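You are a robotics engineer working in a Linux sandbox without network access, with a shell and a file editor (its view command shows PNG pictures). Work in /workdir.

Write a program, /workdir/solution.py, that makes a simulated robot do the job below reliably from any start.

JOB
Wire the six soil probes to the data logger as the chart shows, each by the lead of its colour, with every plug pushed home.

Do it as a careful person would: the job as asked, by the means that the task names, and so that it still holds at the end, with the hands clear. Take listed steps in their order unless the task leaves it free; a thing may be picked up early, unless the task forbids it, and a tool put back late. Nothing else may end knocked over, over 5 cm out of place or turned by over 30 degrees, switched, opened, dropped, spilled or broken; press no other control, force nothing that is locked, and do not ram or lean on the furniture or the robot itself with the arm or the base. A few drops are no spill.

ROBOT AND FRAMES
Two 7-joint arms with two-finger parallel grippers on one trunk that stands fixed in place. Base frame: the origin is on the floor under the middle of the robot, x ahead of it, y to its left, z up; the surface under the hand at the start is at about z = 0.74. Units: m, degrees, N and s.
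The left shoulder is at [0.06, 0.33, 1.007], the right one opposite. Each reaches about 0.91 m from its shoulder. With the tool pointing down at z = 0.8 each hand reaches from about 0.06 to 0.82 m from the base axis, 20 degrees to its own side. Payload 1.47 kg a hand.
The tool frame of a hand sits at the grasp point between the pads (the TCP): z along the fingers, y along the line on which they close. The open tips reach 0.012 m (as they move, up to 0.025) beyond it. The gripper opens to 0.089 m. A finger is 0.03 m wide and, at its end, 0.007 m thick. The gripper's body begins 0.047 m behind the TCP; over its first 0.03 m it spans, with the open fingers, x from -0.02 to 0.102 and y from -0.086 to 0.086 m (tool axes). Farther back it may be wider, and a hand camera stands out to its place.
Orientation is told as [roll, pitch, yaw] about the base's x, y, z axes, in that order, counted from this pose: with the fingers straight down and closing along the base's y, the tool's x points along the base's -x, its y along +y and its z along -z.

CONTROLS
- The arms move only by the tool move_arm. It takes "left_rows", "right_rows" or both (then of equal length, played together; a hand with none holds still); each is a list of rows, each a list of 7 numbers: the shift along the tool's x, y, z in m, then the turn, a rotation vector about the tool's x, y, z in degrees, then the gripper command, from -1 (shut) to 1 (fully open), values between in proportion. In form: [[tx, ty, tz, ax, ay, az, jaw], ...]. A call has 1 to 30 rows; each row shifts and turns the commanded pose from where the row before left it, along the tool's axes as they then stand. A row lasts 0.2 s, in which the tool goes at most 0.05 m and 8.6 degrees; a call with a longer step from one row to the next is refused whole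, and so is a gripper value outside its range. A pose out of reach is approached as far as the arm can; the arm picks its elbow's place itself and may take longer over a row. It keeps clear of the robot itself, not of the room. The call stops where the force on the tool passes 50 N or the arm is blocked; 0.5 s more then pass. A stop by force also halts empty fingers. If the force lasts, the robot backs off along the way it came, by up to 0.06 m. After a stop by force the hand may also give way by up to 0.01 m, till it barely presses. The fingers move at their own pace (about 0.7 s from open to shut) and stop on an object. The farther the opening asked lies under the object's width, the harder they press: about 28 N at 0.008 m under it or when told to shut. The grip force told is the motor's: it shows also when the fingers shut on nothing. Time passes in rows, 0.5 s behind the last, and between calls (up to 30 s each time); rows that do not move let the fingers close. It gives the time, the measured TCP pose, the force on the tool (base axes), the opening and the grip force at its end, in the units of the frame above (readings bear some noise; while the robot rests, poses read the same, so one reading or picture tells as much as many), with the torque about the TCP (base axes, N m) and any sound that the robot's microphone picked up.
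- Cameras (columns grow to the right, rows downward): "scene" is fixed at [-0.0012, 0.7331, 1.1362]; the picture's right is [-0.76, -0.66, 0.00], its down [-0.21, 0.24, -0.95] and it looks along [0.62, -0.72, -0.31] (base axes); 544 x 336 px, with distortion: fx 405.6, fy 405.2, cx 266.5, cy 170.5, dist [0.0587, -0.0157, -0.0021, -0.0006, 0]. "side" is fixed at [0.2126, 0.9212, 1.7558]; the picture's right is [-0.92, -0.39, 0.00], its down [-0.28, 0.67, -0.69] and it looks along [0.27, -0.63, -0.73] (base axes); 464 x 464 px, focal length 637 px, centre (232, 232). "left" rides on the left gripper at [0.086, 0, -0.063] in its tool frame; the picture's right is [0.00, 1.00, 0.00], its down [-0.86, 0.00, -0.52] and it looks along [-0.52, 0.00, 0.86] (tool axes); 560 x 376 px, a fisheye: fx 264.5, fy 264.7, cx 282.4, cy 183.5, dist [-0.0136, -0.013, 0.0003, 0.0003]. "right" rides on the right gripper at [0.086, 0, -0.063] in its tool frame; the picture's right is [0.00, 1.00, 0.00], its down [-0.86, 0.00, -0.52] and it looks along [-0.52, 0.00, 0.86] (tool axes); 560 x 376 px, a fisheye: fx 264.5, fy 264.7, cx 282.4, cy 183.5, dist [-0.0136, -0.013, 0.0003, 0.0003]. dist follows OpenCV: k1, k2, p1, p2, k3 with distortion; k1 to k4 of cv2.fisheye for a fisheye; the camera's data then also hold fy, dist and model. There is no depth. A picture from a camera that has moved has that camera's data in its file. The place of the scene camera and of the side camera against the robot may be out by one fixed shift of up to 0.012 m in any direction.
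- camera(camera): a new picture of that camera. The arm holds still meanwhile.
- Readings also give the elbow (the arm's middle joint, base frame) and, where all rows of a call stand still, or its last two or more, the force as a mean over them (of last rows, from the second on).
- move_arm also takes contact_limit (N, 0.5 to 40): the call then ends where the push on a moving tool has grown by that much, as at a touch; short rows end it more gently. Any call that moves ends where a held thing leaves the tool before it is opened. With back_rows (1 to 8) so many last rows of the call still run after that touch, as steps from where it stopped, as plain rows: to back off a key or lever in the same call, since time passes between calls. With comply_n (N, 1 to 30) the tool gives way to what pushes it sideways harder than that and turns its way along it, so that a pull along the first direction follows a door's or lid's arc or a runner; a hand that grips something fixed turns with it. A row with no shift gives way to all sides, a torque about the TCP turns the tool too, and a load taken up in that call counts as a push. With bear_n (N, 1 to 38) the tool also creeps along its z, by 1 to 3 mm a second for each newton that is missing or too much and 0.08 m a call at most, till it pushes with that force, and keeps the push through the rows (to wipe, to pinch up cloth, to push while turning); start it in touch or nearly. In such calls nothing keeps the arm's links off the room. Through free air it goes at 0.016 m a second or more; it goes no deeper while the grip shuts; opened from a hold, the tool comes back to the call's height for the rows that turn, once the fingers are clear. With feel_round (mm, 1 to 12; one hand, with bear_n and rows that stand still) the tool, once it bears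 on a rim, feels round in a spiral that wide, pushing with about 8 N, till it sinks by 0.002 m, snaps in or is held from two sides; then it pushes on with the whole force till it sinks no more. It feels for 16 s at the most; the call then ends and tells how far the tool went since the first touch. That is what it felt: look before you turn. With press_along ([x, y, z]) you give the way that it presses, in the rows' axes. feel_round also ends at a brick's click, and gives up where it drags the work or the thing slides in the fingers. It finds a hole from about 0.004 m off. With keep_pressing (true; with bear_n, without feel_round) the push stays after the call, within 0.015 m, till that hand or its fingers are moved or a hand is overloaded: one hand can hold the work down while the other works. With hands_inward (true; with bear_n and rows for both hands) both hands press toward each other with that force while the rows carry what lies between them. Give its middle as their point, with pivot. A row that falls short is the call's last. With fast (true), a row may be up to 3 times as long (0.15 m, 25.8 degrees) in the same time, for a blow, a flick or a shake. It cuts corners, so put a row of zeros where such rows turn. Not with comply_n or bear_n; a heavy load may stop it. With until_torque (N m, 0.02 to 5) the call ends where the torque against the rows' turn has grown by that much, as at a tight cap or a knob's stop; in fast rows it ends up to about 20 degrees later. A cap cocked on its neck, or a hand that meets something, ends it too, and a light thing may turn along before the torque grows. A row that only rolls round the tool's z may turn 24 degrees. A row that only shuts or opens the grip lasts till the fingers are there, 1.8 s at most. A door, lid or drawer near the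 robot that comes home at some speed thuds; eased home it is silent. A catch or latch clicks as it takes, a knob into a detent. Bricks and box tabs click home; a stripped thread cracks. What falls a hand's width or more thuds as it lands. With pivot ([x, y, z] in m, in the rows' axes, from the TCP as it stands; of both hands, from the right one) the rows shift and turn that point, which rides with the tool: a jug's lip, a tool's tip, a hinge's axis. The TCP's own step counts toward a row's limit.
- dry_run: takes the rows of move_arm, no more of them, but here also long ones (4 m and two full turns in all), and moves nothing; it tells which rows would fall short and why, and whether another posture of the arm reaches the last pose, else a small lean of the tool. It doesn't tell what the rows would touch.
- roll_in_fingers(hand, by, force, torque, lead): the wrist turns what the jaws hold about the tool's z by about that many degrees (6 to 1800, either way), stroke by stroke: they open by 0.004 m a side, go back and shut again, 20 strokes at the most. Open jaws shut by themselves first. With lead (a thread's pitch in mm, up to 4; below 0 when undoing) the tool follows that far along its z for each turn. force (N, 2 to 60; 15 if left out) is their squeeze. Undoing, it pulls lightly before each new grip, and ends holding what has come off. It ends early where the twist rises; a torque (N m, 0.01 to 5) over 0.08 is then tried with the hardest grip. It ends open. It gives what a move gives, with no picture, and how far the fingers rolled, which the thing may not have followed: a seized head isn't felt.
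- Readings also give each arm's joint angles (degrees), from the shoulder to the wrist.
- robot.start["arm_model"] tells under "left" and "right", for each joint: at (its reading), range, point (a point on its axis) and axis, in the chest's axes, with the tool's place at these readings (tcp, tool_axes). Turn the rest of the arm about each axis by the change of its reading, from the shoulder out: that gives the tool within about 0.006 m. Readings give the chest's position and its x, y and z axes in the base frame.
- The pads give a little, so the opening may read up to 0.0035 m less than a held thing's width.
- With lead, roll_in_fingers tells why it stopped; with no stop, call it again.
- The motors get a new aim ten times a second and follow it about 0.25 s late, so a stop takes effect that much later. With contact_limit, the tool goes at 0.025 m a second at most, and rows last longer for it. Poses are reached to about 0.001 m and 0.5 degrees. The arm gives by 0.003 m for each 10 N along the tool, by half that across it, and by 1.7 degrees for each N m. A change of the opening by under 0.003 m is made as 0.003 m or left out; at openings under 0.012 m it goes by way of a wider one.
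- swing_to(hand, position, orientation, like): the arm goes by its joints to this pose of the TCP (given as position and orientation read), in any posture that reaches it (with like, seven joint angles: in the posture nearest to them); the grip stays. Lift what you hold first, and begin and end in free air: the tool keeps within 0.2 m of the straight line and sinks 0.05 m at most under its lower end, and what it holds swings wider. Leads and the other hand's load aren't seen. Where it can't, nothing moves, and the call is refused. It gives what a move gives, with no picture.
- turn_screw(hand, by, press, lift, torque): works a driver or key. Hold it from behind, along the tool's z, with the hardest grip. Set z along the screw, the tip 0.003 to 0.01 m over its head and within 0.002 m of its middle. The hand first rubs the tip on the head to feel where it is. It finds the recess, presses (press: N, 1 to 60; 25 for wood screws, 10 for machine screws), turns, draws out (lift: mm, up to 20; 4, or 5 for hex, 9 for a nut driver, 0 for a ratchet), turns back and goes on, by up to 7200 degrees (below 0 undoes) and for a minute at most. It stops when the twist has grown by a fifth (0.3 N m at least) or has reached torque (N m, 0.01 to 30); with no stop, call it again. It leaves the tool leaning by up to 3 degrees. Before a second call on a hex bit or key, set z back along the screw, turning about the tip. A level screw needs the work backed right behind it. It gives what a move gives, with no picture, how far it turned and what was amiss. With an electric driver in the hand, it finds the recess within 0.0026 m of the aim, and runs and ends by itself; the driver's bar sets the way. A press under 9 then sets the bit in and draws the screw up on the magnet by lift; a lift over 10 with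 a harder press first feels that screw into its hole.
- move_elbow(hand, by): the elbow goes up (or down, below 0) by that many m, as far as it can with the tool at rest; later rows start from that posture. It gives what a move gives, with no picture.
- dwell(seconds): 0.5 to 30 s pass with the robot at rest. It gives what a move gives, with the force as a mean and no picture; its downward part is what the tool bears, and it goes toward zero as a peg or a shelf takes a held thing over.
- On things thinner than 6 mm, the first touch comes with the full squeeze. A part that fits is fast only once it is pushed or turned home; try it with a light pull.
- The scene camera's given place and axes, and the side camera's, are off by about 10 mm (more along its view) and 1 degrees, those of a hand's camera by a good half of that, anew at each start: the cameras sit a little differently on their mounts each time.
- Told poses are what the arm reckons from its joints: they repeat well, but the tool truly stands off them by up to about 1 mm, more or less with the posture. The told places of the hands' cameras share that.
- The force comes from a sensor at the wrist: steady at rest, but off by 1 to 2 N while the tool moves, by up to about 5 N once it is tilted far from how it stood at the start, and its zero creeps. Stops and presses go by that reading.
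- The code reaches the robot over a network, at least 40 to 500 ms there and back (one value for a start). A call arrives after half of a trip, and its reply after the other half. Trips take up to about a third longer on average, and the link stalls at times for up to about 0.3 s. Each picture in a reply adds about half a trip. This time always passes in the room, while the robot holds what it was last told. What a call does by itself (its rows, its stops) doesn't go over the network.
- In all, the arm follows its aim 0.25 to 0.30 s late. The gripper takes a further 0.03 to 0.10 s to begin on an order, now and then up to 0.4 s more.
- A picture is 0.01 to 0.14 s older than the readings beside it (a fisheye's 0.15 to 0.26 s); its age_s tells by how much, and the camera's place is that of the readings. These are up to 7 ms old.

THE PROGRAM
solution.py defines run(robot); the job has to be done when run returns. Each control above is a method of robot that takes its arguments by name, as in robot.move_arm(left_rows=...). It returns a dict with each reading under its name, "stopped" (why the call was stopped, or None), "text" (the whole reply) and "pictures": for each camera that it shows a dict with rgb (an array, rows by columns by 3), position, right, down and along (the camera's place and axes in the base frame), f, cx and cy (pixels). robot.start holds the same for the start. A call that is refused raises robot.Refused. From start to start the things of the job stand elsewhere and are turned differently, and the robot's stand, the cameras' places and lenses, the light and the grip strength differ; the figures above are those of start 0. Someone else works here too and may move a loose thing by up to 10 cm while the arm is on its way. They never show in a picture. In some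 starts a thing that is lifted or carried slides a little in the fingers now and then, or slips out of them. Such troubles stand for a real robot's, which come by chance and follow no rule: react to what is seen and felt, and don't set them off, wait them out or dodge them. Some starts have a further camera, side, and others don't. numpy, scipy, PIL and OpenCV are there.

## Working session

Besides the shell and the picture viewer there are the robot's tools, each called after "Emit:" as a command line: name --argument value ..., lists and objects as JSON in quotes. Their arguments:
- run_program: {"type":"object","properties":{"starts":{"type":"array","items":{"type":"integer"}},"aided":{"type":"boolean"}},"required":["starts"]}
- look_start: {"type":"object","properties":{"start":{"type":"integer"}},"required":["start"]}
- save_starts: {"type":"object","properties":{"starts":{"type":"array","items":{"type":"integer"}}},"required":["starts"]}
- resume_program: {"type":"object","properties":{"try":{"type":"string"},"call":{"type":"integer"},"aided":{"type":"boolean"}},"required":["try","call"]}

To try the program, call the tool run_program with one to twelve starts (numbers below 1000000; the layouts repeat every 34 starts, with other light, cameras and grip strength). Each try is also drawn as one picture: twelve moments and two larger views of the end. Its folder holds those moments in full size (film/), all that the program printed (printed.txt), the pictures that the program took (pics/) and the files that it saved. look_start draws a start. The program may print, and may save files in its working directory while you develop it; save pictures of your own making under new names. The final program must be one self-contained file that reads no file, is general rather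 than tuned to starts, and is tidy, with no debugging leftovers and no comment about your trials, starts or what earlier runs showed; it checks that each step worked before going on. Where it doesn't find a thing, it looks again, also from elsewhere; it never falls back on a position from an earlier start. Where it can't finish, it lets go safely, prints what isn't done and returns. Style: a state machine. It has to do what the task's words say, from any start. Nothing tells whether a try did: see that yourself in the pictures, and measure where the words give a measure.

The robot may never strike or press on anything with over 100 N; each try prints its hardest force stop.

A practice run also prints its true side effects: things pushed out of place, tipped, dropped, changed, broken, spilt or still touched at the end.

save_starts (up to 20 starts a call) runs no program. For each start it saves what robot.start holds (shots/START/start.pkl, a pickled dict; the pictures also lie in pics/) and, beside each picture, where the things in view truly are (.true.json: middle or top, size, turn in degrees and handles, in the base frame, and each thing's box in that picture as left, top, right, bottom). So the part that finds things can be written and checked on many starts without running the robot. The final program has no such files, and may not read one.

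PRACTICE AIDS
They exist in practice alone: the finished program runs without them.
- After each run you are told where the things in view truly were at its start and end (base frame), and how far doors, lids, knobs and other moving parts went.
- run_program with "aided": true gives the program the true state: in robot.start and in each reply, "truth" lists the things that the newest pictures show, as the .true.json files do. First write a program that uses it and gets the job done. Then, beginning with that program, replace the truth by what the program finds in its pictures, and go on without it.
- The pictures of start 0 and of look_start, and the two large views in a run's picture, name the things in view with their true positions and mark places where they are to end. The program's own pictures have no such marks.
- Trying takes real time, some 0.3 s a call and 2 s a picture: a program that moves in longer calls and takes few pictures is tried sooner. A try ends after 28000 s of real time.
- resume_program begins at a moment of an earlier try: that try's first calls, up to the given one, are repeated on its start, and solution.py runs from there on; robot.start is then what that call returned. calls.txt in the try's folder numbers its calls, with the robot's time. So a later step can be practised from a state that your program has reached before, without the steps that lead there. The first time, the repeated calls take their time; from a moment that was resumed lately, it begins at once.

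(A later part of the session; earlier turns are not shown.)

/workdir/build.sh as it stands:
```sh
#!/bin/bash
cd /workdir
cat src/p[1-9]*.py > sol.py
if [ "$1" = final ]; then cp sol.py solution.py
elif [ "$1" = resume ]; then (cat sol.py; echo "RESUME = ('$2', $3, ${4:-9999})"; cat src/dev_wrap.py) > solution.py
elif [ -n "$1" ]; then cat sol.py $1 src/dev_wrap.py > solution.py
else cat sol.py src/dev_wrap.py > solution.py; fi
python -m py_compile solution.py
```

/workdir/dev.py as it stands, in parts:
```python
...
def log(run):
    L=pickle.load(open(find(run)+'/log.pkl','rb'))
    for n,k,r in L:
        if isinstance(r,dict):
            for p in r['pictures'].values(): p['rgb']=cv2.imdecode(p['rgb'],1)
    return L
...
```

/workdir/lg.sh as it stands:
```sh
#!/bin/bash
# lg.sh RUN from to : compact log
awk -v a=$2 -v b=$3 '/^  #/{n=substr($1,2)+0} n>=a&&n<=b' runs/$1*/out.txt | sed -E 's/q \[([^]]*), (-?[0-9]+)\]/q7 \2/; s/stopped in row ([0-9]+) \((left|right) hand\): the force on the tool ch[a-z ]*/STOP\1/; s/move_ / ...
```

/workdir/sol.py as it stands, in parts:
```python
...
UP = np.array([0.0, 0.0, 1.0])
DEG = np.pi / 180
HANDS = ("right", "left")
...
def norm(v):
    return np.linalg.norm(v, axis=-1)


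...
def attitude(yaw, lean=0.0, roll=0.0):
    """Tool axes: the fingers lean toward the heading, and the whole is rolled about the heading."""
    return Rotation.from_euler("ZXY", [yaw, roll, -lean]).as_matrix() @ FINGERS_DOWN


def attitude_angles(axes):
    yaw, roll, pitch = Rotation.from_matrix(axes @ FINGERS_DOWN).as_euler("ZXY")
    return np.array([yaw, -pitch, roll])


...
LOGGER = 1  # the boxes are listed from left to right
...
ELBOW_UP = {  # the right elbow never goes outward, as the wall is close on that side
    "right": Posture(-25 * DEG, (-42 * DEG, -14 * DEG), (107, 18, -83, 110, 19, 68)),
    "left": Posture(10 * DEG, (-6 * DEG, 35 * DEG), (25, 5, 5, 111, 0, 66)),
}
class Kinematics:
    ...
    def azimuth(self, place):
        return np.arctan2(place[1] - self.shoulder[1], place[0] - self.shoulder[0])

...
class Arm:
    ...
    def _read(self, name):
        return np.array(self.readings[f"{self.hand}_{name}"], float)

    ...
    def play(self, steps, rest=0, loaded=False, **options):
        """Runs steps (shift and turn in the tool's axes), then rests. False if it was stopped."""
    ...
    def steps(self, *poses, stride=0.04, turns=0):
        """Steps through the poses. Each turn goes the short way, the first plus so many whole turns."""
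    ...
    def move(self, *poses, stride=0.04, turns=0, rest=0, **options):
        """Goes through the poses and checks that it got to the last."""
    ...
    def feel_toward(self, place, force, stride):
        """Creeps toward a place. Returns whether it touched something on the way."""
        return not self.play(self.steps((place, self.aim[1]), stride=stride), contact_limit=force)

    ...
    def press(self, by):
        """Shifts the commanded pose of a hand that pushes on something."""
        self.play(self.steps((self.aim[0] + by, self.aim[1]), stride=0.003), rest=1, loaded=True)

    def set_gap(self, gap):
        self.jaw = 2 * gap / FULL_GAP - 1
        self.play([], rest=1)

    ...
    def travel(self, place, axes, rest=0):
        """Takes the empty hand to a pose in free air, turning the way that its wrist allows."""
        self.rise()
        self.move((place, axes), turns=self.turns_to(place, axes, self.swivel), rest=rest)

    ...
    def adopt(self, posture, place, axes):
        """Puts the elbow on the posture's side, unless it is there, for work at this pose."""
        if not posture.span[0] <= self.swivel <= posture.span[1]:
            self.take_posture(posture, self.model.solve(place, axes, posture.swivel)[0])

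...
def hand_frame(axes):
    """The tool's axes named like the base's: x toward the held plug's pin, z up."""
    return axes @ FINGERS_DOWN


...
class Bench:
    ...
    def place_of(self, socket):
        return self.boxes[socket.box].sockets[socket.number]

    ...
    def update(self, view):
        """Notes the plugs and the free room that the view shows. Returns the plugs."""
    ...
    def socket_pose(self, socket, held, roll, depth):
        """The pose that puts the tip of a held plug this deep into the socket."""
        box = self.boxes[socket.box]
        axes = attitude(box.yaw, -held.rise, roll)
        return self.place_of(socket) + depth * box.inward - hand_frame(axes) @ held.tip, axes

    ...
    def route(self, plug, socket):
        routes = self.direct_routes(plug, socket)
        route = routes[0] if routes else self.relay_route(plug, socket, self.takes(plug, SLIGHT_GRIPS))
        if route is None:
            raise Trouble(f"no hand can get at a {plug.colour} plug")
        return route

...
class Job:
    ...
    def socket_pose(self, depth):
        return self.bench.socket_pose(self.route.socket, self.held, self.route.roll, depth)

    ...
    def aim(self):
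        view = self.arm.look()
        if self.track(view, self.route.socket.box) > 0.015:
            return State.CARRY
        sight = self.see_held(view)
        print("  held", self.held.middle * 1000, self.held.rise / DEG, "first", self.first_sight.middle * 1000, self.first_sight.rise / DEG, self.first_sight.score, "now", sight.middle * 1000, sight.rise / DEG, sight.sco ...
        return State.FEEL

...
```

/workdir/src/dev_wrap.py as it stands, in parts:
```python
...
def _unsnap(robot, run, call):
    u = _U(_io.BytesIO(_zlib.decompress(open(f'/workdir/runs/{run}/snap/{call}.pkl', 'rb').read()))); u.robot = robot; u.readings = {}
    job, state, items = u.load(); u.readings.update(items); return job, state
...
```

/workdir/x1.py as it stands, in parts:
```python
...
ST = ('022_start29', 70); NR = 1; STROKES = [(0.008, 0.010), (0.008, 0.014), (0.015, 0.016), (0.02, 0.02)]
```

```bash
cd /workdir
cat > x_hold.py <<'E'


def settle(arm, target, zero, rounds=4, within=1.0):
    for k in range(rounds):
        miss = arm.force - zero - target
        if np.abs(miss).max() < within: break
        arm.play(arm.steps((arm.aim[0] + np.clip(miss / 4000, -0.004, 0.004), arm.aim[1]), stride=0.003), rest=2, loaded=True)


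def hold_logger(job, aside=0.03):
    b = job.bench; box = b.boxes[LOGGER]; arm = job.arms[HANDS[job.arm.hand == HANDS[0]]]
    top = box.middle + 0.055 * box.inward - arm.side * aside * box.across * -1 * -1 + (0.088 - 0.045) * UP
    yaw = arm.model.azimuth(top)
    axes = attitude(yaw + arm.side * 0 * DEG, 25 * DEG)
    axes = axes @ Rotation.from_rotvec([0, 0, -arm.side * 70 * DEG]).as_matrix()
    place = top - 0.027 * axes[:, 2]
    arm.set_gap(0)
    arm.adopt(ELBOW_UP[arm.hand], place + 0.1 * UP, axes)
    arm.travel(place + 0.1 * UP, axes)
    arm.move((place + 0.015 * UP, axes), rest=2)
    zero = arm.force
    arm.feel_toward(place - 0.01 * UP, 3, 0.002)
    settle(arm, np.array([3, 0, 36]), zero, 10, 2)
    print(' R hold', arm.force - zero)
    return arm


def run(robot):
    job, state = _unsnap(robot, '022_start29', 70)
    arm, b = job.arm, job.bench; s = job.route.socket; box = b.boxes[s.box]; inw = box.inward
    P0, R0 = arm.pose; F0 = job.unloaded
    other = hold_logger(job, -0.02)
    def tilt():
        T = [t for t in robot.camera(camera='left').get('truth', []) if t['name'] == 'probe plug' and norm(np.array(t['centre']) - b.place_of(s)) < 0.04]
        return [(t['centre'], t['tilt']) for t in T]
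    arm.play(arm.steps((P0 - 0.014 * inw, R0), stride=0.003), rest=2)
    F0, M0 = arm.force, arm._read('wrist_torque')
    tip = hand_frame(R0) @ job.held.tip
    def state():
        f = arm.force - F0; m = arm._read('wrist_torque') - M0 + np.cross(-(tip - 0.0045 * inw), f)
        return f'{np.round((arm.place - P0) * 1000, 1)} F {np.round(f, 1)} M {np.round(m, 2)} pitch {attitude_angles(arm.axes)[1] / DEG:.1f}'
    for side, down, pitch, comply in CASES:
        R = attitude(*(attitude_angles(R0) + [0, pitch * DEG, 0]))
        pre = P0 + tip - hand_frame(R) @ job.held.tip - 0.013 * inw
        arm.move((pre, R), rest=1)
        arm.play([], rest=3, bear_n=5, feel_round=3, press_along=(inw @ R).tolist())
        arm.aim = arm.pose
        print(' R case', side, down, pitch, comply, 'felt', state())
        arm.heard = ''
        for f in range(11, 27):
            load = arm.force - F0
            sh = np.clip((load[2] - down) / 4000, -0.0015, 0.0015) * UP + np.clip((load @ box.across - side) / 4000, -0.0015, 0.0015) * box.across
            if f == 11 and (down or side):
                for k in range(4):
                    load = arm.force - F0
                    arm.press(np.clip((load[2] - down) / 3500, -0.002, 0.002) * UP + np.clip((load @ box.across - side) / 3500, -0.002, 0.002) * box.across)
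            last = state()
            arm.play([], rest=4, bear_n=f, press_along=(inw @ R).tolist(), **({'comply_n': 1} if comply else {}))
            if 'snap' in arm.heard or (arm.place - P0) @ inw > 0.012: break
            if f == 11: T = tilt()
        print(' R    before', last, T, '\n R    set', f, arm.heard, state())
        arm.aim = arm.pose
        most = 0
        for k in range(12):
            arm.press(-0.002 * inw); most = max(most, (arm.force - F0) @ inw)
            if (arm.place - P0) @ inw < -0.004: break
        print(' R    pull', round(most, 1), 'holder', other.force, other.place)
        arm.play(arm.steps((arm.place - 0.01 * inw, arm.axes), stride=0.003))
E
(cat x_hold.py; echo "CASES = [(0,0,0,1),(0,0,0,0),(0,4,0,0),(0,8,0,0),(0,12,0,0),(0,-5,0,0),(6,0,0,0),(0,0,4,0),(0,0,-4,0)]") > x1.py; ./build.sh x1.py
```

```text
(no output)
```

Emit:
resume_program --try "022_start29" --call 70 --aided true

```text
start 29: the program ran to its end; ended at 168 s after 4 calls; force stops 0; side effects: yellow lead b is still touched; picture: runs/028_start29/film.png
truly, at the start (base frame, m): probe lead middle [0.387, 0.315, 0.744]; probe plug middle [0.321, 0.168, 0.746], turned 4.0 degrees; probe plug middle [0.361, 0.156, 0.746], turned 19.0 degrees; probe lead middle [0.466, 0.474, 0.743]; probe plug middle [0.433, 0.317, 0.747], turned -45.0 degrees; probe plug middle [0.471, 0.314, 0.746], turned 132.0 degrees; probe lead middle [0.38, 0.313, 0.744]; probe plug middle [0.433, 0.164, 0.746], turned -158.0 degrees; probe plug middle [0.469, 0.177, 0.746], turned -158.0 degrees; probe lead middle [0.377, -0.094, 0.743]; probe plug middle [0.337, 0.068, 0.746], turned -172.0 degrees; probe plug middle [0.375, 0.06, 0.746], turned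 6.0 degrees; probe lead middle [0.446, -0.118, 0.742]; probe plug middle [0.419, 0.041, 0.746], turned 127.0 degrees; probe plug middle [0.456, 0.043, 0.746], turned 25.0 degrees; probe lead middle [0.52, -0.099, 0.742]
truly, at the end (base frame, m): probe lead middle [0.387, 0.315, 0.744]; probe plug middle [0.321, 0.168, 0.746], turned 36.0 degrees; probe plug middle [0.361, 0.156, 0.746], turned -5.0 degrees; probe lead middle [0.461, 0.403, 0.751]; probe plug middle [0.428, 0.303, 0.747], turned -8.0 degrees; probe plug middle [0.563, 0.268, 0.786], turned 54.0 degrees; probe lead middle [0.38, 0.313, 0.744]; probe plug middle [0.433, 0.164, 0.746], turned -158.0 degrees; probe plug middle [0.469, 0.177, 0.746], turned -158.0 degrees; probe lead middle [0.377, -0.094, 0.743]; probe plug middle [0.337, 0.068, 0.746], turned -172.0 degrees; probe plug middle [0.375, 0.06, 0.746], turned 6.0 degrees; probe lead middle [0.446, -0.118, 0.742]; probe plug middle [0.419, 0.041, 0.746], turned 127.0 degrees; probe plug middle [0.456, 0.043, 0.746], turned 25.0 degrees; probe lead middle [0.521, -0.098, 0.743]
Traceback (most recent call last):
<run_path>.Trouble: the right arm fell short of its goal
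 0 not done 5 calls 7 s
```

```bash
cd /workdir && grep -v '^  #' runs/028*/out.txt | cut -c1-220
```

```text
Traceback (most recent call last):
  File "solution.py", line 1481, in run
    try: _run(r)
         ~~~~^^^
  File "solution.py", line 1378, in run
    other = hold_logger(job, -0.02)
  File "solution.py", line 1365, in hold_logger
    arm.travel(place + 0.1 * UP, axes)
    ~~~~~~~~~~^^^^^^^^^^^^^^^^^^^^^^^^
  File "solution.py", line 746, in travel
    self.move((place, axes), turns=self.turns_to(place, axes, self.swivel), rest=rest)
    ~~~~~~~~~^^^^^^^^^^^^^^^^^^^^^^^^^^^^^^^^^^^^^^^^^^^^^^^^^^^^^^^^^^^^^^^^^^^^^^^^^
  File "solution.py", line 722, in move
    raise Trouble(f"the {self.hand} arm fell short of its goal")
<run_path>.Trouble: the right arm fell short of its goal
```

```bash
cd /workdir && python - <<'E'
from dev import *
L=log('028*')
for n,k,r in L[3:5]: print([l[:400] for l in r['text'].splitlines() if not l.startswith(('left','chest'))])
E
sed -i 's/hold_logger(job, -0.02)/hold_logger(job, 0.04)/' x_hold.py; (cat x_hold.py; echo "CASES = [(0,0,0,1),(0,0,0,0),(0,4,0,0),(0,8,0,0),(0,12,0,0),(0,-5,0,0),(6,0,0,0),(0,0,4,0),(0,0,-4,0)]") > x1.py; sed -i 's/- arm.side \* aside \* box.across \* -1 \* -1/- arm.side * aside * box.across/' x1.py x_hold.py; ./build.sh x1.py
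```

```text
['time_s: 166.8', 'right_position: [0.6029, 0.127, 0.9549]', 'right_orientation: [19.5, -7.2, -31.9]', 'right_contact_force: [-0.5, -0.4, -0.7]', 'right_wrist_torque: [0.07, -0.1, 0.0]', 'right_finger_gap: 0.0', 'right_finger_force: 19.6', 'right_joint angles: [74.0, 44.3, -50.6, 77.5, 41.2, 54.1, -130.2]', 'right_elbow: [0.1621, -0.1222, 1.194]', 'right hand out of reach, approached as far as the arm can: row 7 (row 7: the arm would meet the other arm; short by 0.009 m and 1.0 degrees)', "right joints allow a turn about the tool's z of: [0.0, -50.0]"]
['time_s: 167.7', 'right_position: [0.6029, 0.1269, 0.9559]', 'right_orientation: [19.9, -7.1, -31.9]', 'right_contact_force: [-0.4, -0.5, -0.5]', 'right_wrist_torque: [0.07, -0.07, 0.01]', 'right_finger_gap: 0.0', 'right_finger_force: 19.8', 'right_joint angles: [74.1, 44.0, -50.5, 77.8, 41.5, 53.8, -130.4]', 'right_elbow: [0.1611, -0.122, 1.1951]', 'right hand out of reach, approached as far as the arm can: row 1 (row 1: the arm would meet the other arm; short by 0.022 m and 2.0 degrees)', "right joints allow a turn about the tool's z of: [0.0, -50.0]"]
```

Emit:
resume_program --try "022_start29" --call 70 --aided true

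```text
start 29: the program ran to its end; ended at 507 s after 178 calls; force stops 0; side effects: logger is still touched; yellow lead b is still touched; picture: runs/029_start29/film.png
truly, at the start (base frame, m): probe lead middle [0.387, 0.315, 0.744]; probe plug middle [0.321, 0.168, 0.746], turned 4.0 degrees; probe plug middle [0.361, 0.156, 0.746], turned 19.0 degrees; probe lead middle [0.466, 0.474, 0.743]; probe plug middle [0.433, 0.317, 0.747], turned -45.0 degrees; probe plug middle [0.471, 0.314, 0.746], turned 132.0 degrees; probe lead middle [0.38, 0.313, 0.744]; probe plug middle [0.433, 0.164, 0.746], turned -158.0 degrees; probe plug middle [0.469, 0.177, 0.746], turned -158.0 degrees; probe lead middle [0.377, -0.094, 0.743]; probe plug middle [0.337, 0.068, 0.746], turned -172.0 degrees; probe plug middle [0.375, 0.06, 0.746], turned 6.0 degrees; probe lead middle [0.446, -0.118, 0.742]; probe plug middle [0.419, 0.041, 0.746], turned 127.0 degrees; probe plug middle [0.456, 0.043, 0.746], turned 25.0 degrees; probe lead middle [0.52, -0.099, 0.742]
truly, at the end (base frame, m): probe lead middle [0.387, 0.315, 0.744]; probe plug middle [0.321, 0.168, 0.746], turned 16.0 degrees; probe plug middle [0.361, 0.156, 0.746], turned -7.0 degrees; probe lead middle [0.478, 0.402, 0.75]; probe plug middle [0.428, 0.302, 0.747], turned -12.0 degrees; probe plug middle [0.592, 0.268, 0.791], turned 180.0 degrees; probe lead middle [0.38, 0.313, 0.744]; probe plug middle [0.433, 0.164, 0.746], turned -158.0 degrees; probe plug middle [0.469, 0.177, 0.746], turned -158.0 degrees; probe lead middle [0.377, -0.094, 0.743]; probe plug middle [0.337, 0.068, 0.746], turned -172.0 degrees; probe plug middle [0.375, 0.06, 0.746], turned 6.0 degrees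; probe lead middle [0.446, -0.118, 0.742]; probe plug middle [0.419, 0.041, 0.746], turned 127.0 degrees; probe plug middle [0.456, 0.043, 0.746], turned 25.0 degrees; probe lead middle [0.521, -0.098, 0.743]
 0 not done 179 calls 348 s
```

```bash
cd /workdir && grep -v '^  #' runs/029*/out.txt | cut -c1-220
```

```text
 R hold [ 1.1 -1.3 31.8]
 R case 0 0 0 1 felt [-0.5 -0.5  0.6] F [-5.4 -0.8  1.7] M [-0.01 -0.05  0.  ] pitch 1.7
 R    before [6.6 0.5 0.3] F [-6.6  1.7  0. ] M [ 0.02 -0.09 -0.05] pitch 1.5 [([0.565, 0.268, 0.786], 87)] 
 R    set 13  [12.5  1.6 -0.1] F [-6.1  1.   0.6] M [-0.03 -0.05 -0.08] pitch 1.5
 R    pull 4.8 holder [-1.5 -0.9  3.1] [0.623  0.1056 0.8556]
 R case 0 0 0 0 felt [9.8 0.8 0.1] F [-1.1 -0.4 -0.3] M [ 0.01 -0.05 -0.03] pitch 0.8
 R    before [9.8 0.8 0.1] F [-1.1 -0.4 -0.3] M [ 0.01 -0.05 -0.03] pitch 0.8 [([0.565, 0.268, 0.786], 87)] 
 R    set 11  [14.1  1.5 -0.3] F [-5.   1.2  0.7] M [ 0.   -0.03 -0.07] pitch 0.5
 R    pull 4.2 holder [-0.3  0.  -0.1] [0.6226 0.1055 0.8556]
 R case 0 4 0 0 felt [12.7  0.9 -0.7] F [-1.3  0.4 -0.1] M [-0.02 -0.03 -0.06] pitch 1.5
 R    before [12.6  0.9 -0.9] F [-2.3  0.   4.4] M [ 0.01 -0.05 -0.02] pitch 1.8 [([0.565, 0.268, 0.786], 87)] 
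 R    set 11  [14.9  1.5 -1.6] F [-7.7  0.2  5.6] M [ 0.01 -0.02 -0.06] pitch 1.4
 R    pull 4.2 holder [-0.3  0.  -0.4] [0.6226 0.1055 0.8556]
 R case 0 8 0 0 felt [13.7  0.9 -2.1] F [-0.6  0.1 -1. ] M [ 0.02 -0.01 -0.  ] pitch 1.8
 R    before [13.5  1.  -2.5] F [-4.8 -0.3  7. ] M [ 0.01 -0.04 -0.  ] pitch 2.2 [([0.565, 0.268, 0.786], 87)] 
 R    set 11  [15.3  1.5 -4. ] F [-7.4  0.4  5.7] M [-0.   -0.04  0.02] pitch 1.9
 R    pull 1.9 holder [-0.5 -0.1  0. ] [0.6226 0.1055 0.8556]
 R case 0 12 0 0 felt [19.6  2.7 -3. ] F [-0.7  0.2 -1. ] M [0.   0.01 0.  ] pitch 1.5
 R    before [19.8  3.  -7.5] F [-3.9 -0.6  6.4] M [ 0.   -0.07  0.01] pitch 2.0 [([0.565, 0.268, 0.786], 87)] 
 R    set 11  [22.1  2.9 -9.4] F [-6.2  0.9  5.6] M [-0.03 -0.05  0.01] pitch 1.7
 R    pull 0.3 holder [-0.3 -0.2 -0.4] [0.6226 0.1055 0.8556]
 R case 0 -5 0 0 felt [27.6  3.3 -2. ] F [-0.8  0.2 -0.3] M [-0.01 -0.02  0.01] pitch 2.1
 R    before [27.8  3.6  4.2] F [ 0.1  0.2 -0.5] M [-0.02  0.02  0.  ] pitch 2.1 [([0.565, 0.268, 0.786], 87)] 
 R    set 11  [32.7  4.9  2.8] F [-5.8  1.2 -0.1] M [-0.05 -0.04  0.01] pitch 1.8
 R    pull 0.4 holder [-0.2 -0.1 -0.4] [0.6226 0.1055 0.8556]
 R case 6 0 0 0 felt [35.5 -0.1  0.8] F [-5.9  3.3  0. ] M [-0.05 -0.    0.01] pitch 2.5
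 R    before [36.3  4.4  0.9] F [-2.7  0.1 -0.4] M [-0.01  0.04  0.01] pitch 2.7 [([0.565, 0.268, 0.786], 87)] 
 R    set 11  [40.5  5.8  0.2] F [-5.9  1.6  0.4] M [-0.03 -0.    0.01] pitch 2.6
 R    pull 0.7 holder [-0.3 -0.1  0.5] [0.6226 0.1055 0.8556]
 R case 0 0 4 0 felt [42.  -0.4 -3.6] F [-5.2  1.4  1. ] M [0.01 0.   0.02] pitch 7.0
 R    before [42.  -0.4 -3.6] F [-5.2  1.4  1. ] M [0.01 0.   0.02] pitch 7.0 [([0.565, 0.268, 0.786], 87)] 
 R    set 11  [46.   0.  -3.9] F [-6.1  1.6  1. ] M [-0.   -0.04  0.02] pitch 7.0
 R    pull 0.8 holder [-0.2 -0.1  0.6] [0.6226 0.1055 0.8556]
 R case 0 0 -4 0 felt [56.3  1.2  3.7] F [-3.6  0.9  0.3] M [0.   0.03 0.02] pitch -1.6
 R    before [56.3  1.2  3.7] F [-3.6  0.9  0.3] M [0.   0.03 0.02] pitch -1.6 [([0.565, 0.268, 0.786], 87)] 
 R    set 11  [61.   2.1  3.4] F [-5.8  1.6  1.1] M [-0.03  0.04  0.02] pitch -1.7
 R    pull 0.8 holder [-0.2  0.   0.7] [0.6226 0.1055 0.8556]
```

```bash
cd /workdir
ls runs/022_start29/snap | sort -n | tr '\n' ' '; ./lg.sh 022_start29 158 166; cat > x_crit.py <<'E'


def run(robot):
    job, state = _unsnap(robot, *ST)
    arm, b = job.arm, job.bench; s = job.route.socket; box = b.boxes[s.box]; inw = box.inward
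    P0, R0 = job.socket_pose(-0.004)
    arm.move((P0, R0), rest=3)
    F0, M0 = arm.force, arm._read('wrist_torque')
    tip = hand_frame(R0) @ job.held.tip; B = np.column_stack([inw, -box.across, UP])
    def state():
        f = arm.force - F0; m = arm._read('wrist_torque') - M0 + np.cross(-(tip - 0.0045 * inw), f)
        return f'{np.round((arm.place - P0) @ B * 1000, 1)} F {np.round(f @ B, 1)} M {np.round(m @ B, 2)} ang {np.round((attitude_angles(arm.axes) - attitude_angles(R0)) / DEG, 1)}'
    for side, down, pitch, comply in CASES:
        R = attitude(*(attitude_angles(R0) + [0, pitch * DEG, 0]))
        pre = P0 + tip - hand_frame(R) @ job.held.tip
        arm.move((pre, R), rest=1)
        arm.play([], rest=3, bear_n=5, feel_round=3, press_along=(inw @ R).tolist())
        arm.aim = arm.pose; felt = arm.place
        print(' R case', side, down, pitch, comply, 'felt', state())
        arm.heard = ''
        for f in range(11, 27):
            if f == 11 and (down or side):
                for k in range(3):
                    load = arm.force - F0
                    arm.press(np.clip((load[2] - down) / 3500, -0.002, 0.002) * UP + np.clip((load @ box.across - side) / 3500, -0.002, 0.002) * box.across)
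            last = state()
            arm.play([], rest=4, bear_n=f, press_along=(inw @ R).tolist(), **({'comply_n': 1} if comply else {}))
            if 'snap' in arm.heard or (arm.place - felt) @ inw > 0.003: break
        print(' R    before', last, '\n R    set', f, arm.heard, state())
        arm.aim = arm.pose
        most = 0
        for k in range(14):
            arm.press(-0.002 * inw); most = max(most, (arm.force - F0) @ inw)
            if (arm.place - felt) @ inw < -0.004: break
        print(' R    pull', round(most, 1))
        arm.play(arm.steps((arm.place - 0.009 * inw, arm.axes), stride=0.003))
E
(cat x_crit.py; echo "ST = ('022_start29', 163); CASES = [(0,0,0,1),(0,0,0,0),(0,4,0,0),(0,8,0,0),(0,0,4,0),(0,0,-4,0),(0,12,0,0)]") > x1.py; ./build.sh x1.py
```

```text
0.pkl 35.pkl 40.pkl 48.pkl 51.pkl 57.pkl 66.pkl 67.pkl 68.pkl 70.pkl 77.pkl 78.pkl 79.pkl 84.pkl 86.pkl 95.pkl 96.pkl 97.pkl 99.pkl 105.pkl 106.pkl 107.pkl 112.pkl 114.pkl 123.pkl 124.pkl 125.pkl 127.pkl 133.pkl 136.pkl 138.pkl 146.pkl 149.pkl 152.pkl 161.pkl 162.pkl 163.pkl 165.pkl 174.pkl   #158 l 12 [0.4566 0.032 0.767] [0.1 -5.0 92.0] q7 -40 F [0.1 0.1 0.2] gap 0.022 t 345.3 >> STOP10
  #159 l 1 [0.4569 0.0322 0.7681] [0.1 -5.0 92.0] q7 -40 F [0.3 0.1 0.0] gap 0.022 t 346.2 
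  #160 l 1 [0.4569 0.0322 0.7681] [0.1 -5.0 92.0] q7 -40 F [0.3 0.1 -0.2] gap 0.0128 t 347.3 
  #161 camera left
 == CARRY  (cpu 52)
  #162 l 24 [0.4985 -0.0984 0.8061] [0.2 -5.1 -10.0] q7 -128 F [0.3 0.2 -0.3] gap 0.0128 t 357.9 
 == AIM  (cpu 52)
  #163 camera left
  held [  6.6391   0.     -21.9962] -5.00013843849355 first [  8.0272  -0.0546 -19.7452] 7.995329558663831 1.0023532192879478 now [ 10.454   -0.753  -21.0521] 10.41505790
 == FEEL  (cpu 53)
  #164 l 3 [0.5342 -0.1038 0.8065] [0.2 -5.1 -10.0] q7 -131 F [0.3 0.1 -0.3] gap 0.0128 t 360.9 
  #165 l 3 [0.548 -0.1063 0.8075] [0.6 -3.6 -11.6] q7 -134 F [-1.1 -0.4 -0.5] gap 0.0128 t 370.6 >> the left tool went since the first touch: [0.0059 -0.0002  | stopped i
  depth 0.009802743693883726 0.0001545988071081166 0.0006870642099391366
 == PUSH  (cpu 53)
  #166 l 2 [0.5479 -0.1063 0.8074] [0.6 -3.8 -11.6] q7 -134 F [-2.2 1.3 2.5] gap 0.0128 t 371.7 
```

Emit:
resume_program --try "022_start29" --call 163

```text
start 29: the program ran to its end; ended at 582 s after 119 calls; force stops 0; side effects: white lead b is still touched; picture: runs/030_start29/film.png
truly, at the start (base frame, m): probe lead middle [0.387, 0.315, 0.744]; probe plug middle [0.321, 0.168, 0.746], turned 4.0 degrees; probe plug middle [0.361, 0.156, 0.746], turned 19.0 degrees; probe lead middle [0.466, 0.474, 0.743]; probe plug middle [0.433, 0.317, 0.747], turned -45.0 degrees; probe plug middle [0.471, 0.314, 0.746], turned 132.0 degrees; probe lead middle [0.38, 0.313, 0.744]; probe plug middle [0.433, 0.164, 0.746], turned -158.0 degrees; probe plug middle [0.469, 0.177, 0.746], turned -158.0 degrees; probe lead middle [0.377, -0.094, 0.743]; probe plug middle [0.337, 0.068, 0.746], turned -172.0 degrees; probe plug middle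 [0.375, 0.06, 0.746], turned 6.0 degrees; probe lead middle [0.446, -0.118, 0.742]; probe plug middle [0.419, 0.041, 0.746], turned 127.0 degrees; probe plug middle [0.456, 0.043, 0.746], turned 25.0 degrees; probe lead middle [0.52, -0.099, 0.742]
truly, at the end (base frame, m): probe lead middle [0.387, 0.314, 0.743]; probe plug middle [0.321, 0.168, 0.747], turned 45.0 degrees; probe plug middle [0.36, 0.155, 0.747], turned 168.0 degrees; probe lead middle [0.461, 0.427, 0.743]; probe plug middle [0.429, 0.3, 0.747], turned -88.0 degrees; probe plug middle [0.514, 0.251, 0.747], turned -162.0 degrees; probe lead middle [0.384, 0.311, 0.744]; probe plug middle [0.433, 0.164, 0.747], turned -158.0 degrees; probe plug middle [0.471, 0.17, 0.747], turned -154.0 degrees; probe lead middle [0.376, -0.094, 0.743]; probe plug middle [0.337, 0.068, 0.746], turned -171.0 degrees; probe plug middle [0.375, 0.06, 0.746], turned 5.0 degrees; probe lead middle [0.429, -0.155, 0.745]; probe plug middle [0.421, 0.015, 0.747], turned 38.0 degrees; probe plug middle [0.551, -0.107, 0.777], turned -51.0 degrees; probe lead middle [0.521, -0.098, 0.743]
 0 not done 120 calls 190 s
```

```bash
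cd /workdir && grep -v '^  #' runs/030*/out.txt | cut -c1-220
```

```text
 R case 0 0 0 1 felt [13.8 -0.5  0.6] F [-1.3 -0.1  0. ] M [0.02 0.03 0.02] ang [-0.5 -1.1  0.1]
 R    before [15.2 -0.3  1.2] F [-19.5   1.4   1. ] M [-0.02 -0.06  0.02] ang [-1.  -2.5  0.2] 
 R    set 20 heard: snap [20.4 -0.3  0.8] F [-17.1   0.2   1.1] M [-0.03 -0.09  0.04] ang [-0.9 -2.5  0.2]
 R    pull 12.8
 R case 0 0 0 0 felt [8.3 3.3 2.7] F [-7.3  0.4  7.6] M [-0.04  0.   -0.  ] ang [-1.5 -1.6 -4.9]
 R    before [9.7 3.2 1.4] F [-12.4   1.7   7.4] M [-0.03  0.04 -0.02] ang [-1.5 -2.2 -4.8] 
 R    set 14  [11.3  2.9  0.5] F [-12.8   2.    7.8] M [-0.04  0.02 -0.03] ang [-1.5 -2.2 -4.7]
 R    pull 3.2
 R case 0 4 0 0 felt [ 9.9 -0.   0.4] F [-0.7 -0.2  0.3] M [0.01 0.02 0.01] ang [-0.  -1.6  0.7]
 R    before [11.7 -0.3 -0.2] F [-10.5   3.5   7.1] M [0.03 0.08 0.02] ang [ 0.1 -1.8  1. ] 
 R    set 13  [14.1 -1.1 -0.5] F [-11.5   3.4   6.8] M [0.05 0.09 0.04] ang [-0. -2.  1.]
 R    pull 3.1
 R case 0 8 0 0 felt [12.5 -0.6 -0.9] F [-1.4 -0.7 -1.4] M [0.05 0.03 0.03] ang [ 0.2 -1.7  0.4]
 R    before [12.9 -1.5 -1.5] F [-10.5   3.3   7.5] M [0.02 0.07 0.02] ang [ 0.3 -1.6  0.6] 
 R    set 13  [15.9 -2.1 -2.1] F [-10.3   2.6   7.5] M [0.03 0.19 0.05] ang [ 0.2 -1.8  0.5]
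 R    pull 8.9
 R case 0 0 4 0 felt [ 7.5 -2.7 -5.1] F [-0.7 -2.6 -0.6] M [0.06 0.05 0.01] ang [ 0.5  3.  -1.1]
 R    before [ 9.5 -3.1 -5.1] F [-11.9   1.    3.4] M [-0.   -0.03 -0.  ] ang [ 0.4  2.6 -0.9] 
 R    set 13  [14.2 -3.2 -6. ] F [-8.5 -0.3  1.2] M [-0.    0.03  0.  ] ang [ 0.4  2.6 -0.9]
 R    pull 0.4
 R case 0 0 -4 0 felt [20.5 -2.4 -1.3] F [-1.4 -0.8  0.3] M [0.02 0.   0.  ] ang [-0.5 -5.9 -1.4]
 R    before [23.  -2.8 -0.9] F [-11.5   3.    4.8] M [0.04 0.03 0.03] ang [-0.4 -6.3 -1.2] 
 R    set 13  [25.7 -3.5 -1.3] F [-10.1   2.1   3.4] M [0.   0.02 0.04] ang [-0.4 -6.4 -1.2]
 R    pull 6.0
 R case 0 12 0 0 felt [18.3 -3.5 -4.2] F [-0.5 -0.9 -0.2] M [0.01 0.07 0.02] ang [-0.1 -1.5  0.1]
 R    before [21.1 -4.2 -8.8] F [-7.9  1.4  4.6] M [ 0.02 -0.    0.03] ang [-0.2 -1.6  0.2] 
 R    set 14  [24.  -5.  -9.5] F [-11.8   1.7   4.7] M [ 0.01 -0.05  0.02] ang [-0.3 -1.8  0.2]
 R    pull 0.3
```

```bash
cd /workdir && ./lg.sh 030 3 36 150 | sed -E 's/q7 -?[0-9]+//' | grep -v ' R'
```

```text
  #3 l 3 [0.5479 -0.1066 0.8074] [0.1 -3.9 -10.8]  F [-0.9 0.3 -0.3] gap 0.0128 t 384.3 >> the left tool went since the first touch: [0.0055 -0
  #4 l 4 [0.5483 -0.1066 0.8077] [0.1 -3.4 -11.0]  F [-8.2 2.3 0.4] gap 0.0128 t 385.8 
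  #5 l 4 [0.5485 -0.1066 0.8078] [0.2 -3.1 -11.0]  F [-11.3 3.4 0.6] gap 0.0128 t 387.3 
  #6 l 4 [0.5486 -0.1066 0.8078] [0.2 -3.1 -11.1]  F [-12.6 3.5 1.2] gap 0.0128 t 388.9 
  #7 l 4 [0.5487 -0.1066 0.8079] [0.2 -3.0 -11.1]  F [-13.9 3.7 1.5] gap 0.0128 t 390.4 
  #8 l 4 [0.5489 -0.1068 0.808] [0.3 -2.7 -11.1]  F [-16.3 5.3 1.4] gap 0.0128 t 391.9 
  #9 l 4 [0.549 -0.1067 0.8079] [0.2 -2.8 -11.2]  F [-14.9 3.4 0.4] gap 0.0128 t 393.4 
  #10 l 4 [0.5492 -0.1067 0.808] [0.2 -2.7 -11.2]  F [-16.1 3.7 1.0] gap 0.0128 t 394.9 
  #11 l 4 [0.5493 -0.1067 0.808] [0.2 -2.5 -11.2]  F [-18.5 5.1 0.9] gap 0.0128 t 396.4 
  #12 l 4 [0.5493 -0.1067 0.808] [0.2 -2.5 -11.3]  F [-18.5 5.1 0.7] gap 0.0128 t 397.9 
  #13 l 4 [0.5545 -0.1076 0.8076] [0.2 -2.5 -11.2]  F [-16.4 3.5 0.8] gap 0.0128 t 399.4 >> heard: snap
  #14 l 2 [0.5544 -0.1077 0.8075] [0.2 -2.7 -11.0]  F [-11.8 1.3 -1.1] gap 0.0128 t 400.5 
  #15 l 2 [0.5544 -0.1076 0.8074] [0.1 -2.8 -11.0]  F [-9.1 -0.8 -2.2] gap 0.0128 t 401.6 
  #16 l 2 [0.5543 -0.1076 0.8073] [0.0 -3.0 -11.0]  F [-4.9 -2.9 -3.8] gap 0.0128 t 402.7 
  #17 l 2 [0.5542 -0.1075 0.8072] [-0.1 -3.2 -11.0]  F [-0.3 -5.4 -5.6] gap 0.0128 t 403.8 
  #18 l 2 [0.5542 -0.1073 0.8072] [-0.2 -3.4 -11.1]  F [2.9 -7.7 -6.8] gap 0.0128 t 405.0 
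  #19 l 2 [0.554 -0.1072 0.8071] [-0.3 -3.6 -11.1]  F [7.0 -9.5 -8.5] gap 0.0128 t 406.1 
  #20 l 2 [0.5527 -0.1054 0.8076] [-0.2 -3.8 -11.0]  F [8.2 -8.9 -9.0] gap 0.0131 t 407.2 
  #21 l 2 [0.5513 -0.1048 0.8077] [-0.2 -3.8 -10.9]  F [9.1 -8.7 -8.9] gap 0.0131 t 408.3 
  #22 l 2 [0.5497 -0.1039 0.8082] [-0.1 -3.9 -10.9]  F [9.9 -9.0 -9.0] gap 0.0131 t 409.4 
  #23 l 2 [0.5488 -0.103 0.8082] [-0.1 -3.9 -10.9]  F [9.9 -8.0 -8.5] gap 0.0131 t 410.6 
  #24 l 2 [0.5479 -0.1022 0.8085] [-0.1 -4.1 -10.8]  F [11.4 -7.8 -8.2] gap 0.0131 t 411.7 
  #25 l 2 [0.5467 -0.1015 0.8087] [-0.2 -4.2 -10.9]  F [12.0 -7.4 -8.7] gap 0.0131 t 412.8 
  #26 l 2 [0.5438 -0.0994 0.809] [0.0 -4.0 -10.8]  F [7.7 -3.3 -5.6] gap 0.0131 t 413.9 
  #27 l 3 [0.5435 -0.0987 0.8087] [-0.7 -4.8 -11.0]  F [2.2 -6.5 -6.9] gap 0.0131 t 415.2 
  #28 l 2 [0.5414 -0.0986 0.8085] [0.5 -5.9 -9.8]  F [9.5 -2.9 -6.3] gap 0.0131 t 416.3 
  #29 l 2 [0.5366 -0.0988 0.809] [0.5 -4.9 -9.4]  F [6.9 5.4 -0.6] gap 0.0128 t 417.4 
  #30 l 3 [0.5432 -0.1019 0.8095] [-4.9 -3.4 -11.5]  F [-6.7 1.9 7.3] gap 0.0128 t 434.8 >> the left tool went since the first touch: [0.0049 -
  #31 l 4 [0.5437 -0.1021 0.8085] [-4.8 -3.1 -11.5]  F [-8.6 3.2 6.8] gap 0.0128 t 436.3 
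  #32 l 4 [0.5442 -0.1023 0.8081] [-4.8 -3.0 -11.5]  F [-10.6 4.3 7.2] gap 0.0128 t 437.8 
  #33 l 4 [0.5446 -0.1023 0.8082] [-4.8 -2.8 -11.6]  F [-11.5 4.1 7.1] gap 0.0128 t 439.3 
  #34 l 4 [0.5461 -0.1028 0.8073] [-4.7 -2.8 -11.6]  F [-11.8 4.5 7.5] gap 0.0128 t 440.8 
  #35 l 2 [0.5461 -0.1027 0.8073] [-5.0 -2.9 -11.5]  F [-7.7 1.9 5.7] gap 0.0128 t 441.9 
  #36 l 2 [0.5461 -0.1027 0.8072] [-5.1 -3.0 -11.5]  F [-5.5 0.2 4.4] gap 0.0128 t 443.1 
```

```bash
cd /workdir
cat > x_crit.py <<'E'


def run(robot):
    job, state = _unsnap(robot, *ST)
    arm, b = job.arm, job.bench; s = job.route.socket; box = b.boxes[s.box]; inw = box.inward
    P0, R0 = job.socket_pose(-0.004)
    arm.move((P0, R0), rest=3)
    F0, M0 = arm.force, arm._read('wrist_torque')
    tip = hand_frame(R0) @ job.held.tip; B = np.column_stack([inw, -box.across, UP])
    def state():
        f = arm.force - F0; m = arm._read('wrist_torque') - M0 + np.cross(-(tip - 0.0045 * inw), f)
        return f'{np.round((arm.place - P0) @ B * 1000, 1)} F {np.round(f @ B, 1)} M {np.round(m @ B, 2)} ang {np.round((attitude_angles(arm.axes) - attitude_angles(R0)) / DEG, 1)} {arm.heard}'
    arm.play([], rest=3, bear_n=5, feel_round=3, press_along=(inw @ R0).tolist())
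    felt = arm.place
    print(' R felt', state())
    pivot = ((tip - 0.0045 * inw) @ R0).tolist()
    def turn(axis, deg): return [0, 0, 0, *(axis @ R0 * deg)]
    for f in FORCES:
        for name, axis, a in (('still', inw, 0), ('roll', inw, 4), ('pitch', box.across, 1.0), ('yaw', UP, 1.0)):
            rows = [turn(axis, a * k) for k in (1, 1, -1, -1, -1, -1, 1, 1)]
            arm.play(rows, rest=2, bear_n=f, press_along=(inw @ R0).tolist(), comply_n=1, pivot=pivot)
            print(' R', f, name, state())
            if 'snap' in arm.heard or (arm.place - felt) @ inw > 0.004: return
E
(cat x_crit.py; echo "ST = ('022_start29', 163); FORCES = [9, 11, 13, 15, 17, 19, 21]") > x1.py; ./build.sh x1.py
```

```text
(no output)
```

Emit:
resume_program --try "022_start29" --call 163

```text
start 29: the program ran to its end; ended at 406 s after 13 calls; force stops 0; side effects: white lead b is still touched; picture: runs/031_start29/film.png
truly, at the start (base frame, m): probe lead middle [0.387, 0.315, 0.744]; probe plug middle [0.321, 0.168, 0.746], turned 4.0 degrees; probe plug middle [0.361, 0.156, 0.746], turned 19.0 degrees; probe lead middle [0.466, 0.474, 0.743]; probe plug middle [0.433, 0.317, 0.747], turned -45.0 degrees; probe plug middle [0.471, 0.314, 0.746], turned 132.0 degrees; probe lead middle [0.38, 0.313, 0.744]; probe plug middle [0.433, 0.164, 0.746], turned -158.0 degrees; probe plug middle [0.469, 0.177, 0.746], turned -158.0 degrees; probe lead middle [0.377, -0.094, 0.743]; probe plug middle [0.337, 0.068, 0.746], turned -172.0 degrees; probe plug middle [0.375, 0.06, 0.746], turned 6.0 degrees; probe lead middle [0.446, -0.118, 0.742]; probe plug middle [0.419, 0.041, 0.746], turned 127.0 degrees; probe plug middle [0.456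, 0.043, 0.746], turned 25.0 degrees; probe lead middle [0.52, -0.099, 0.742]
truly, at the end (base frame, m): probe lead middle [0.387, 0.314, 0.743]; probe plug middle [0.321, 0.168, 0.747], turned 45.0 degrees; probe plug middle [0.36, 0.155, 0.747], turned 168.0 degrees; probe lead middle [0.461, 0.427, 0.743]; probe plug middle [0.429, 0.3, 0.747], turned -88.0 degrees; probe plug middle [0.514, 0.251, 0.747], turned -162.0 degrees; probe lead middle [0.384, 0.311, 0.744]; probe plug middle [0.433, 0.164, 0.747], turned -158.0 degrees; probe plug middle [0.471, 0.17, 0.747], turned -154.0 degrees; probe lead middle [0.376, -0.094, 0.743]; probe plug middle [0.337, 0.067, 0.747], turned -175.0 degrees; probe plug middle [0.375, 0.06, 0.747], turned 11.0 degrees; probe lead middle [0.433, -0.154, 0.749]; probe plug middle [0.421, 0.015, 0.747], turned 163.0 degrees; probe plug middle [0.562, -0.108, 0.785], turned 69.0 degrees; probe lead middle [0.521, -0.098, 0.743]
 0 not done 14 calls 39 s
```

```bash
cd /workdir && grep -v '^  #' runs/031*/out.txt | cut -c1-220
```

```text
 R felt [12.6 -1.2  0.5] F [-0.3 -0.5 -0.3] M [ 0.03 -0.    0.01] ang [ 0.2 -0.8  0.4] 
 R 9 still [13.9 -0.7  0.8] F [-7.7 -0.2 -0.7] M [ 0.   -0.01  0.01] ang [-0.1 -1.4  0.4] 
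 R 9 roll [14.2 -0.7  0.2] F [-11.1   0.1   1.1] M [-0.04  0.01 -0.  ] ang [-0.3 -0.4  0.5] 
 R 9 pitch [16.4 -1.   0.4] F [-13.2   3.1  -0.2] M [0.01 0.01 0.  ] ang [-0.  -0.1  0.8] 
 R 9 yaw [15.5 -0.6 -0.9] F [-10.   -0.1  -1.8] M [ 0.01 -0.02  0.01] ang [-0.2  2.7  0. ] 
 R 11 still [15.1 -0.9 -2. ] F [-12.    1.1  -1.7] M [-0.03  0.11  0.06] ang [-0.2  4.5  0.4] 
 R 11 roll [14.7 -0.4 -2.7] F [-11.7  -0.4  -1.1] M [-0.01  0.14  0.1 ] ang [-0.8  6.2  0.4] 
 R 11 pitch [14.6 -0.5 -2.6] F [-14.8   2.4  -4. ] M [-0.01 -0.01  0.01] ang [-0.9  6.8  0.9] 
 R 11 yaw [13.6 -0.3 -3.5] F [-10.4   0.   -3.6] M [-0.    0.07 -0.01] ang [-1.1 10.3  0.1] 
 R 13 still [13.  -0.4 -4.1] F [-14.8   1.4  -3. ] M [-0.02  0.05  0.09] ang [-1.  12.2  0.2] 
 R 13 roll [13.2 -0.2 -4.8] F [-15.6   0.7  -2.3] M [-0.06  0.05  0.17] ang [-1.6 15.5  0.4] 
 R 13 pitch [16.1 -0.3 -4.3] F [-13.1   2.7  -7.4] M [-0.03 -0.05  0.05] ang [-1.6 16.2  0.8] heard: snap
```

```bash
cd /workdir
cat > x1.py <<'E'


def run(robot):
    job, state = _unsnap(robot, '022_start29', 163)
    arm, b = job.arm, job.bench; s = job.route.socket; box = b.boxes[s.box]; inw = box.inward
    arm.readings.update(robot.start); arm.aim = arm.pose
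    P0, R0 = arm.pose; F0 = np.array([0.3, 0.1, -0.3]); B = np.column_stack([inw, -box.across, UP])
    out = []
    def go(d, n, **k):
        o = []
        for i in range(n):
            arm.play([[*(d / 2 * inw @ arm.axes), 0, 0, 0]] * 2, comply_n=2, **k)
            o.append(f'{(arm.place - P0) @ inw * 1000:.1f}:' + ','.join(f'{v:.0f}' for v in (arm.force - F0) @ B))
        print(' R', ' '.join(o), arm.gap, np.round(attitude_angles(arm.axes) / DEG, 1))
    go(0.002, 7)
    go(-0.002, 12)
    go(0.002, 12)
    go(-0.002, 12)
    robot.dwell(seconds=30)
    go(0.002, 10)
E
./build.sh x1.py
```

```text
(no output)
```

Emit:
resume_program --try "030_start29" --call 13

```text
start 29: the program ran to its end; ended at 113 s after 54 calls; force stops 0; side effects: none; picture: runs/032_start29/film.png
truly, at the start (base frame, m): probe lead middle [0.387, 0.315, 0.744]; probe plug middle [0.321, 0.168, 0.746], turned 4.0 degrees; probe plug middle [0.361, 0.156, 0.746], turned 19.0 degrees; probe lead middle [0.466, 0.474, 0.743]; probe plug middle [0.433, 0.317, 0.747], turned -45.0 degrees; probe plug middle [0.471, 0.314, 0.746], turned 132.0 degrees; probe lead middle [0.38, 0.313, 0.744]; probe plug middle [0.433, 0.164, 0.746], turned -158.0 degrees; probe plug middle [0.469, 0.177, 0.746], turned -158.0 degrees; probe lead middle [0.377, -0.094, 0.743]; probe plug middle [0.337, 0.068, 0.746], turned -172.0 degrees; probe plug middle [0.375, 0.06, 0.746], turned 6.0 degrees; probe lead middle [0.446, -0.118, 0.742]; probe plug middle [0.419, 0.041, 0.746], turned 127.0 degrees; probe plug middle [0.456, 0.043, 0.746], turned 25.0 degrees; probe lead middle [0.52, -0.099, 0.742]
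truly, at the end (base frame, m): probe lead middle [0.387, 0.315, 0.744]; probe plug middle [0.321, 0.168, 0.746], turned 4.0 degrees; probe plug middle [0.361, 0.156, 0.746], turned 19.0 degrees; probe lead middle [0.466, 0.474, 0.743]; probe plug middle [0.433, 0.317, 0.747], turned -45.0 degrees; probe plug middle [0.471, 0.314, 0.746], turned 132.0 degrees; probe lead middle [0.38, 0.313, 0.744]; probe plug middle [0.433, 0.164, 0.746], turned -158.0 degrees; probe plug middle [0.469, 0.177, 0.746], turned -158.0 degrees; probe lead middle [0.377, -0.094, 0.743]; probe plug middle [0.337, 0.068, 0.746], turned -172.0 degrees; probe plug middle [0.375, 0.06, 0.746], turned 6.0 degrees; probe lead middle [0.446, -0.118, 0.742]; probe plug middle [0.419, 0.041, 0.746], turned 127.0 degrees; probe plug middle [0.456, 0.043, 0.746], turned 25.0 degrees; probe lead middle [0.52, -0.099, 0.742]
 0 not done 55 calls 29 s
```

```bash
cd /workdir && grep -v '^  #' runs/032*/out.txt | cut -c1-320; head -5 runs/030*/calls.txt | cut -c1-100; wc -l runs/030*/calls.txt; head -3 runs/032*/out.txt | cut -c1-200
```

```text
 R 2.4:-1,-0,0 4.5:-0,-0,0 5.7:-0,-0,0 8.3:-1,-0,0 9.8:-0,-0,1 12.1:-0,-0,0 14.5:-1,0,1 0.0 [69.1 -0.3  0. ]
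 R 12.0:-0,0,0 10.5:-0,-0,0 8.3:-0,0,0 5.9:-0,-0,1 4.2:-0,-0,1 1.9:0,-0,1 -0.4:-0,-0,0 -1.7:0,-0,0 -4.0:-0,0,1 -5.9:0,0,0 -8.3:-0,0,0 -9.7:-0,-0,0 0.0 [69.1 -0.3  0. ]
 R -8.4:-0,-0,0 -6.2:-0,0,0 -3.8:-0,-0,0 -2.6:-0,-0,0 -0.0:-0,0,0 2.2:-0,-0,0 3.7:-0,0,0 6.2:-1,-0,0 8.1:-1,-0,0 10.5:-0,-0,0 11.7:-0,-0,0 14.1:-0,-0,0 0.0 [69.1 -0.3  0. ]
 R 12.5:-0,-0,0 10.1:-0,-0,0 8.1:-0,0,1 6.4:-0,0,0 4.2:-0,-0,0 2.1:-0,-0,1 -0.2:-0,-0,1 -2.5:-0,0,1 -3.8:-0,-0,0 -6.4:-0,-0,0 -8.5:-0,-0,0 -10.3:-0,0,0 0.0 [69.1 -0.3  0. ]
 R -8.3:-0,-0,0 -5.9:-0,-0,0 -4.3:-0,-0,0 -2.1:-0,-0,0 0.4:-0,-0,0 2.0:-0,-0,0 4.3:-0,-0,0 6.0:-0,-0,0 8.1:-0,-0,0 9.6:-1,0,0 0.0 [69.  -0.3  0. ]
1 2.5 s move_arm
2 5.2 s swing_to
3 9.2 s move_arm
4 9.3 s camera
5 12.2 s move_arm
282 runs/030_start29/calls.txt
  #1 move_ l 2 [0.3319, 0.4498, 0.9703] [0.0, 0.3, 69.1] q [37, -55, -47, 145, -37, 82, -99] F [-0.3, -0.1, 0.0] gap 0.0 t 23.8 
  #2 move_ l 2 [0.3341, 0.4497, 0.9702] [0.0, 0.3, 69.1] q [37, -54, -47, 144, -37, 82, -99] F [-0.1, 0.1, -0.1] gap 0.0 t 24.9 
  #3 move_ l 2 [0.3352, 0.4491, 0.97] [0.0, 0.3, 69.1] q [38, -54, -47, 144, -37, 81, -99] F [-0.2, 0.1, 0.2] gap 0.0 t 26.0 
```

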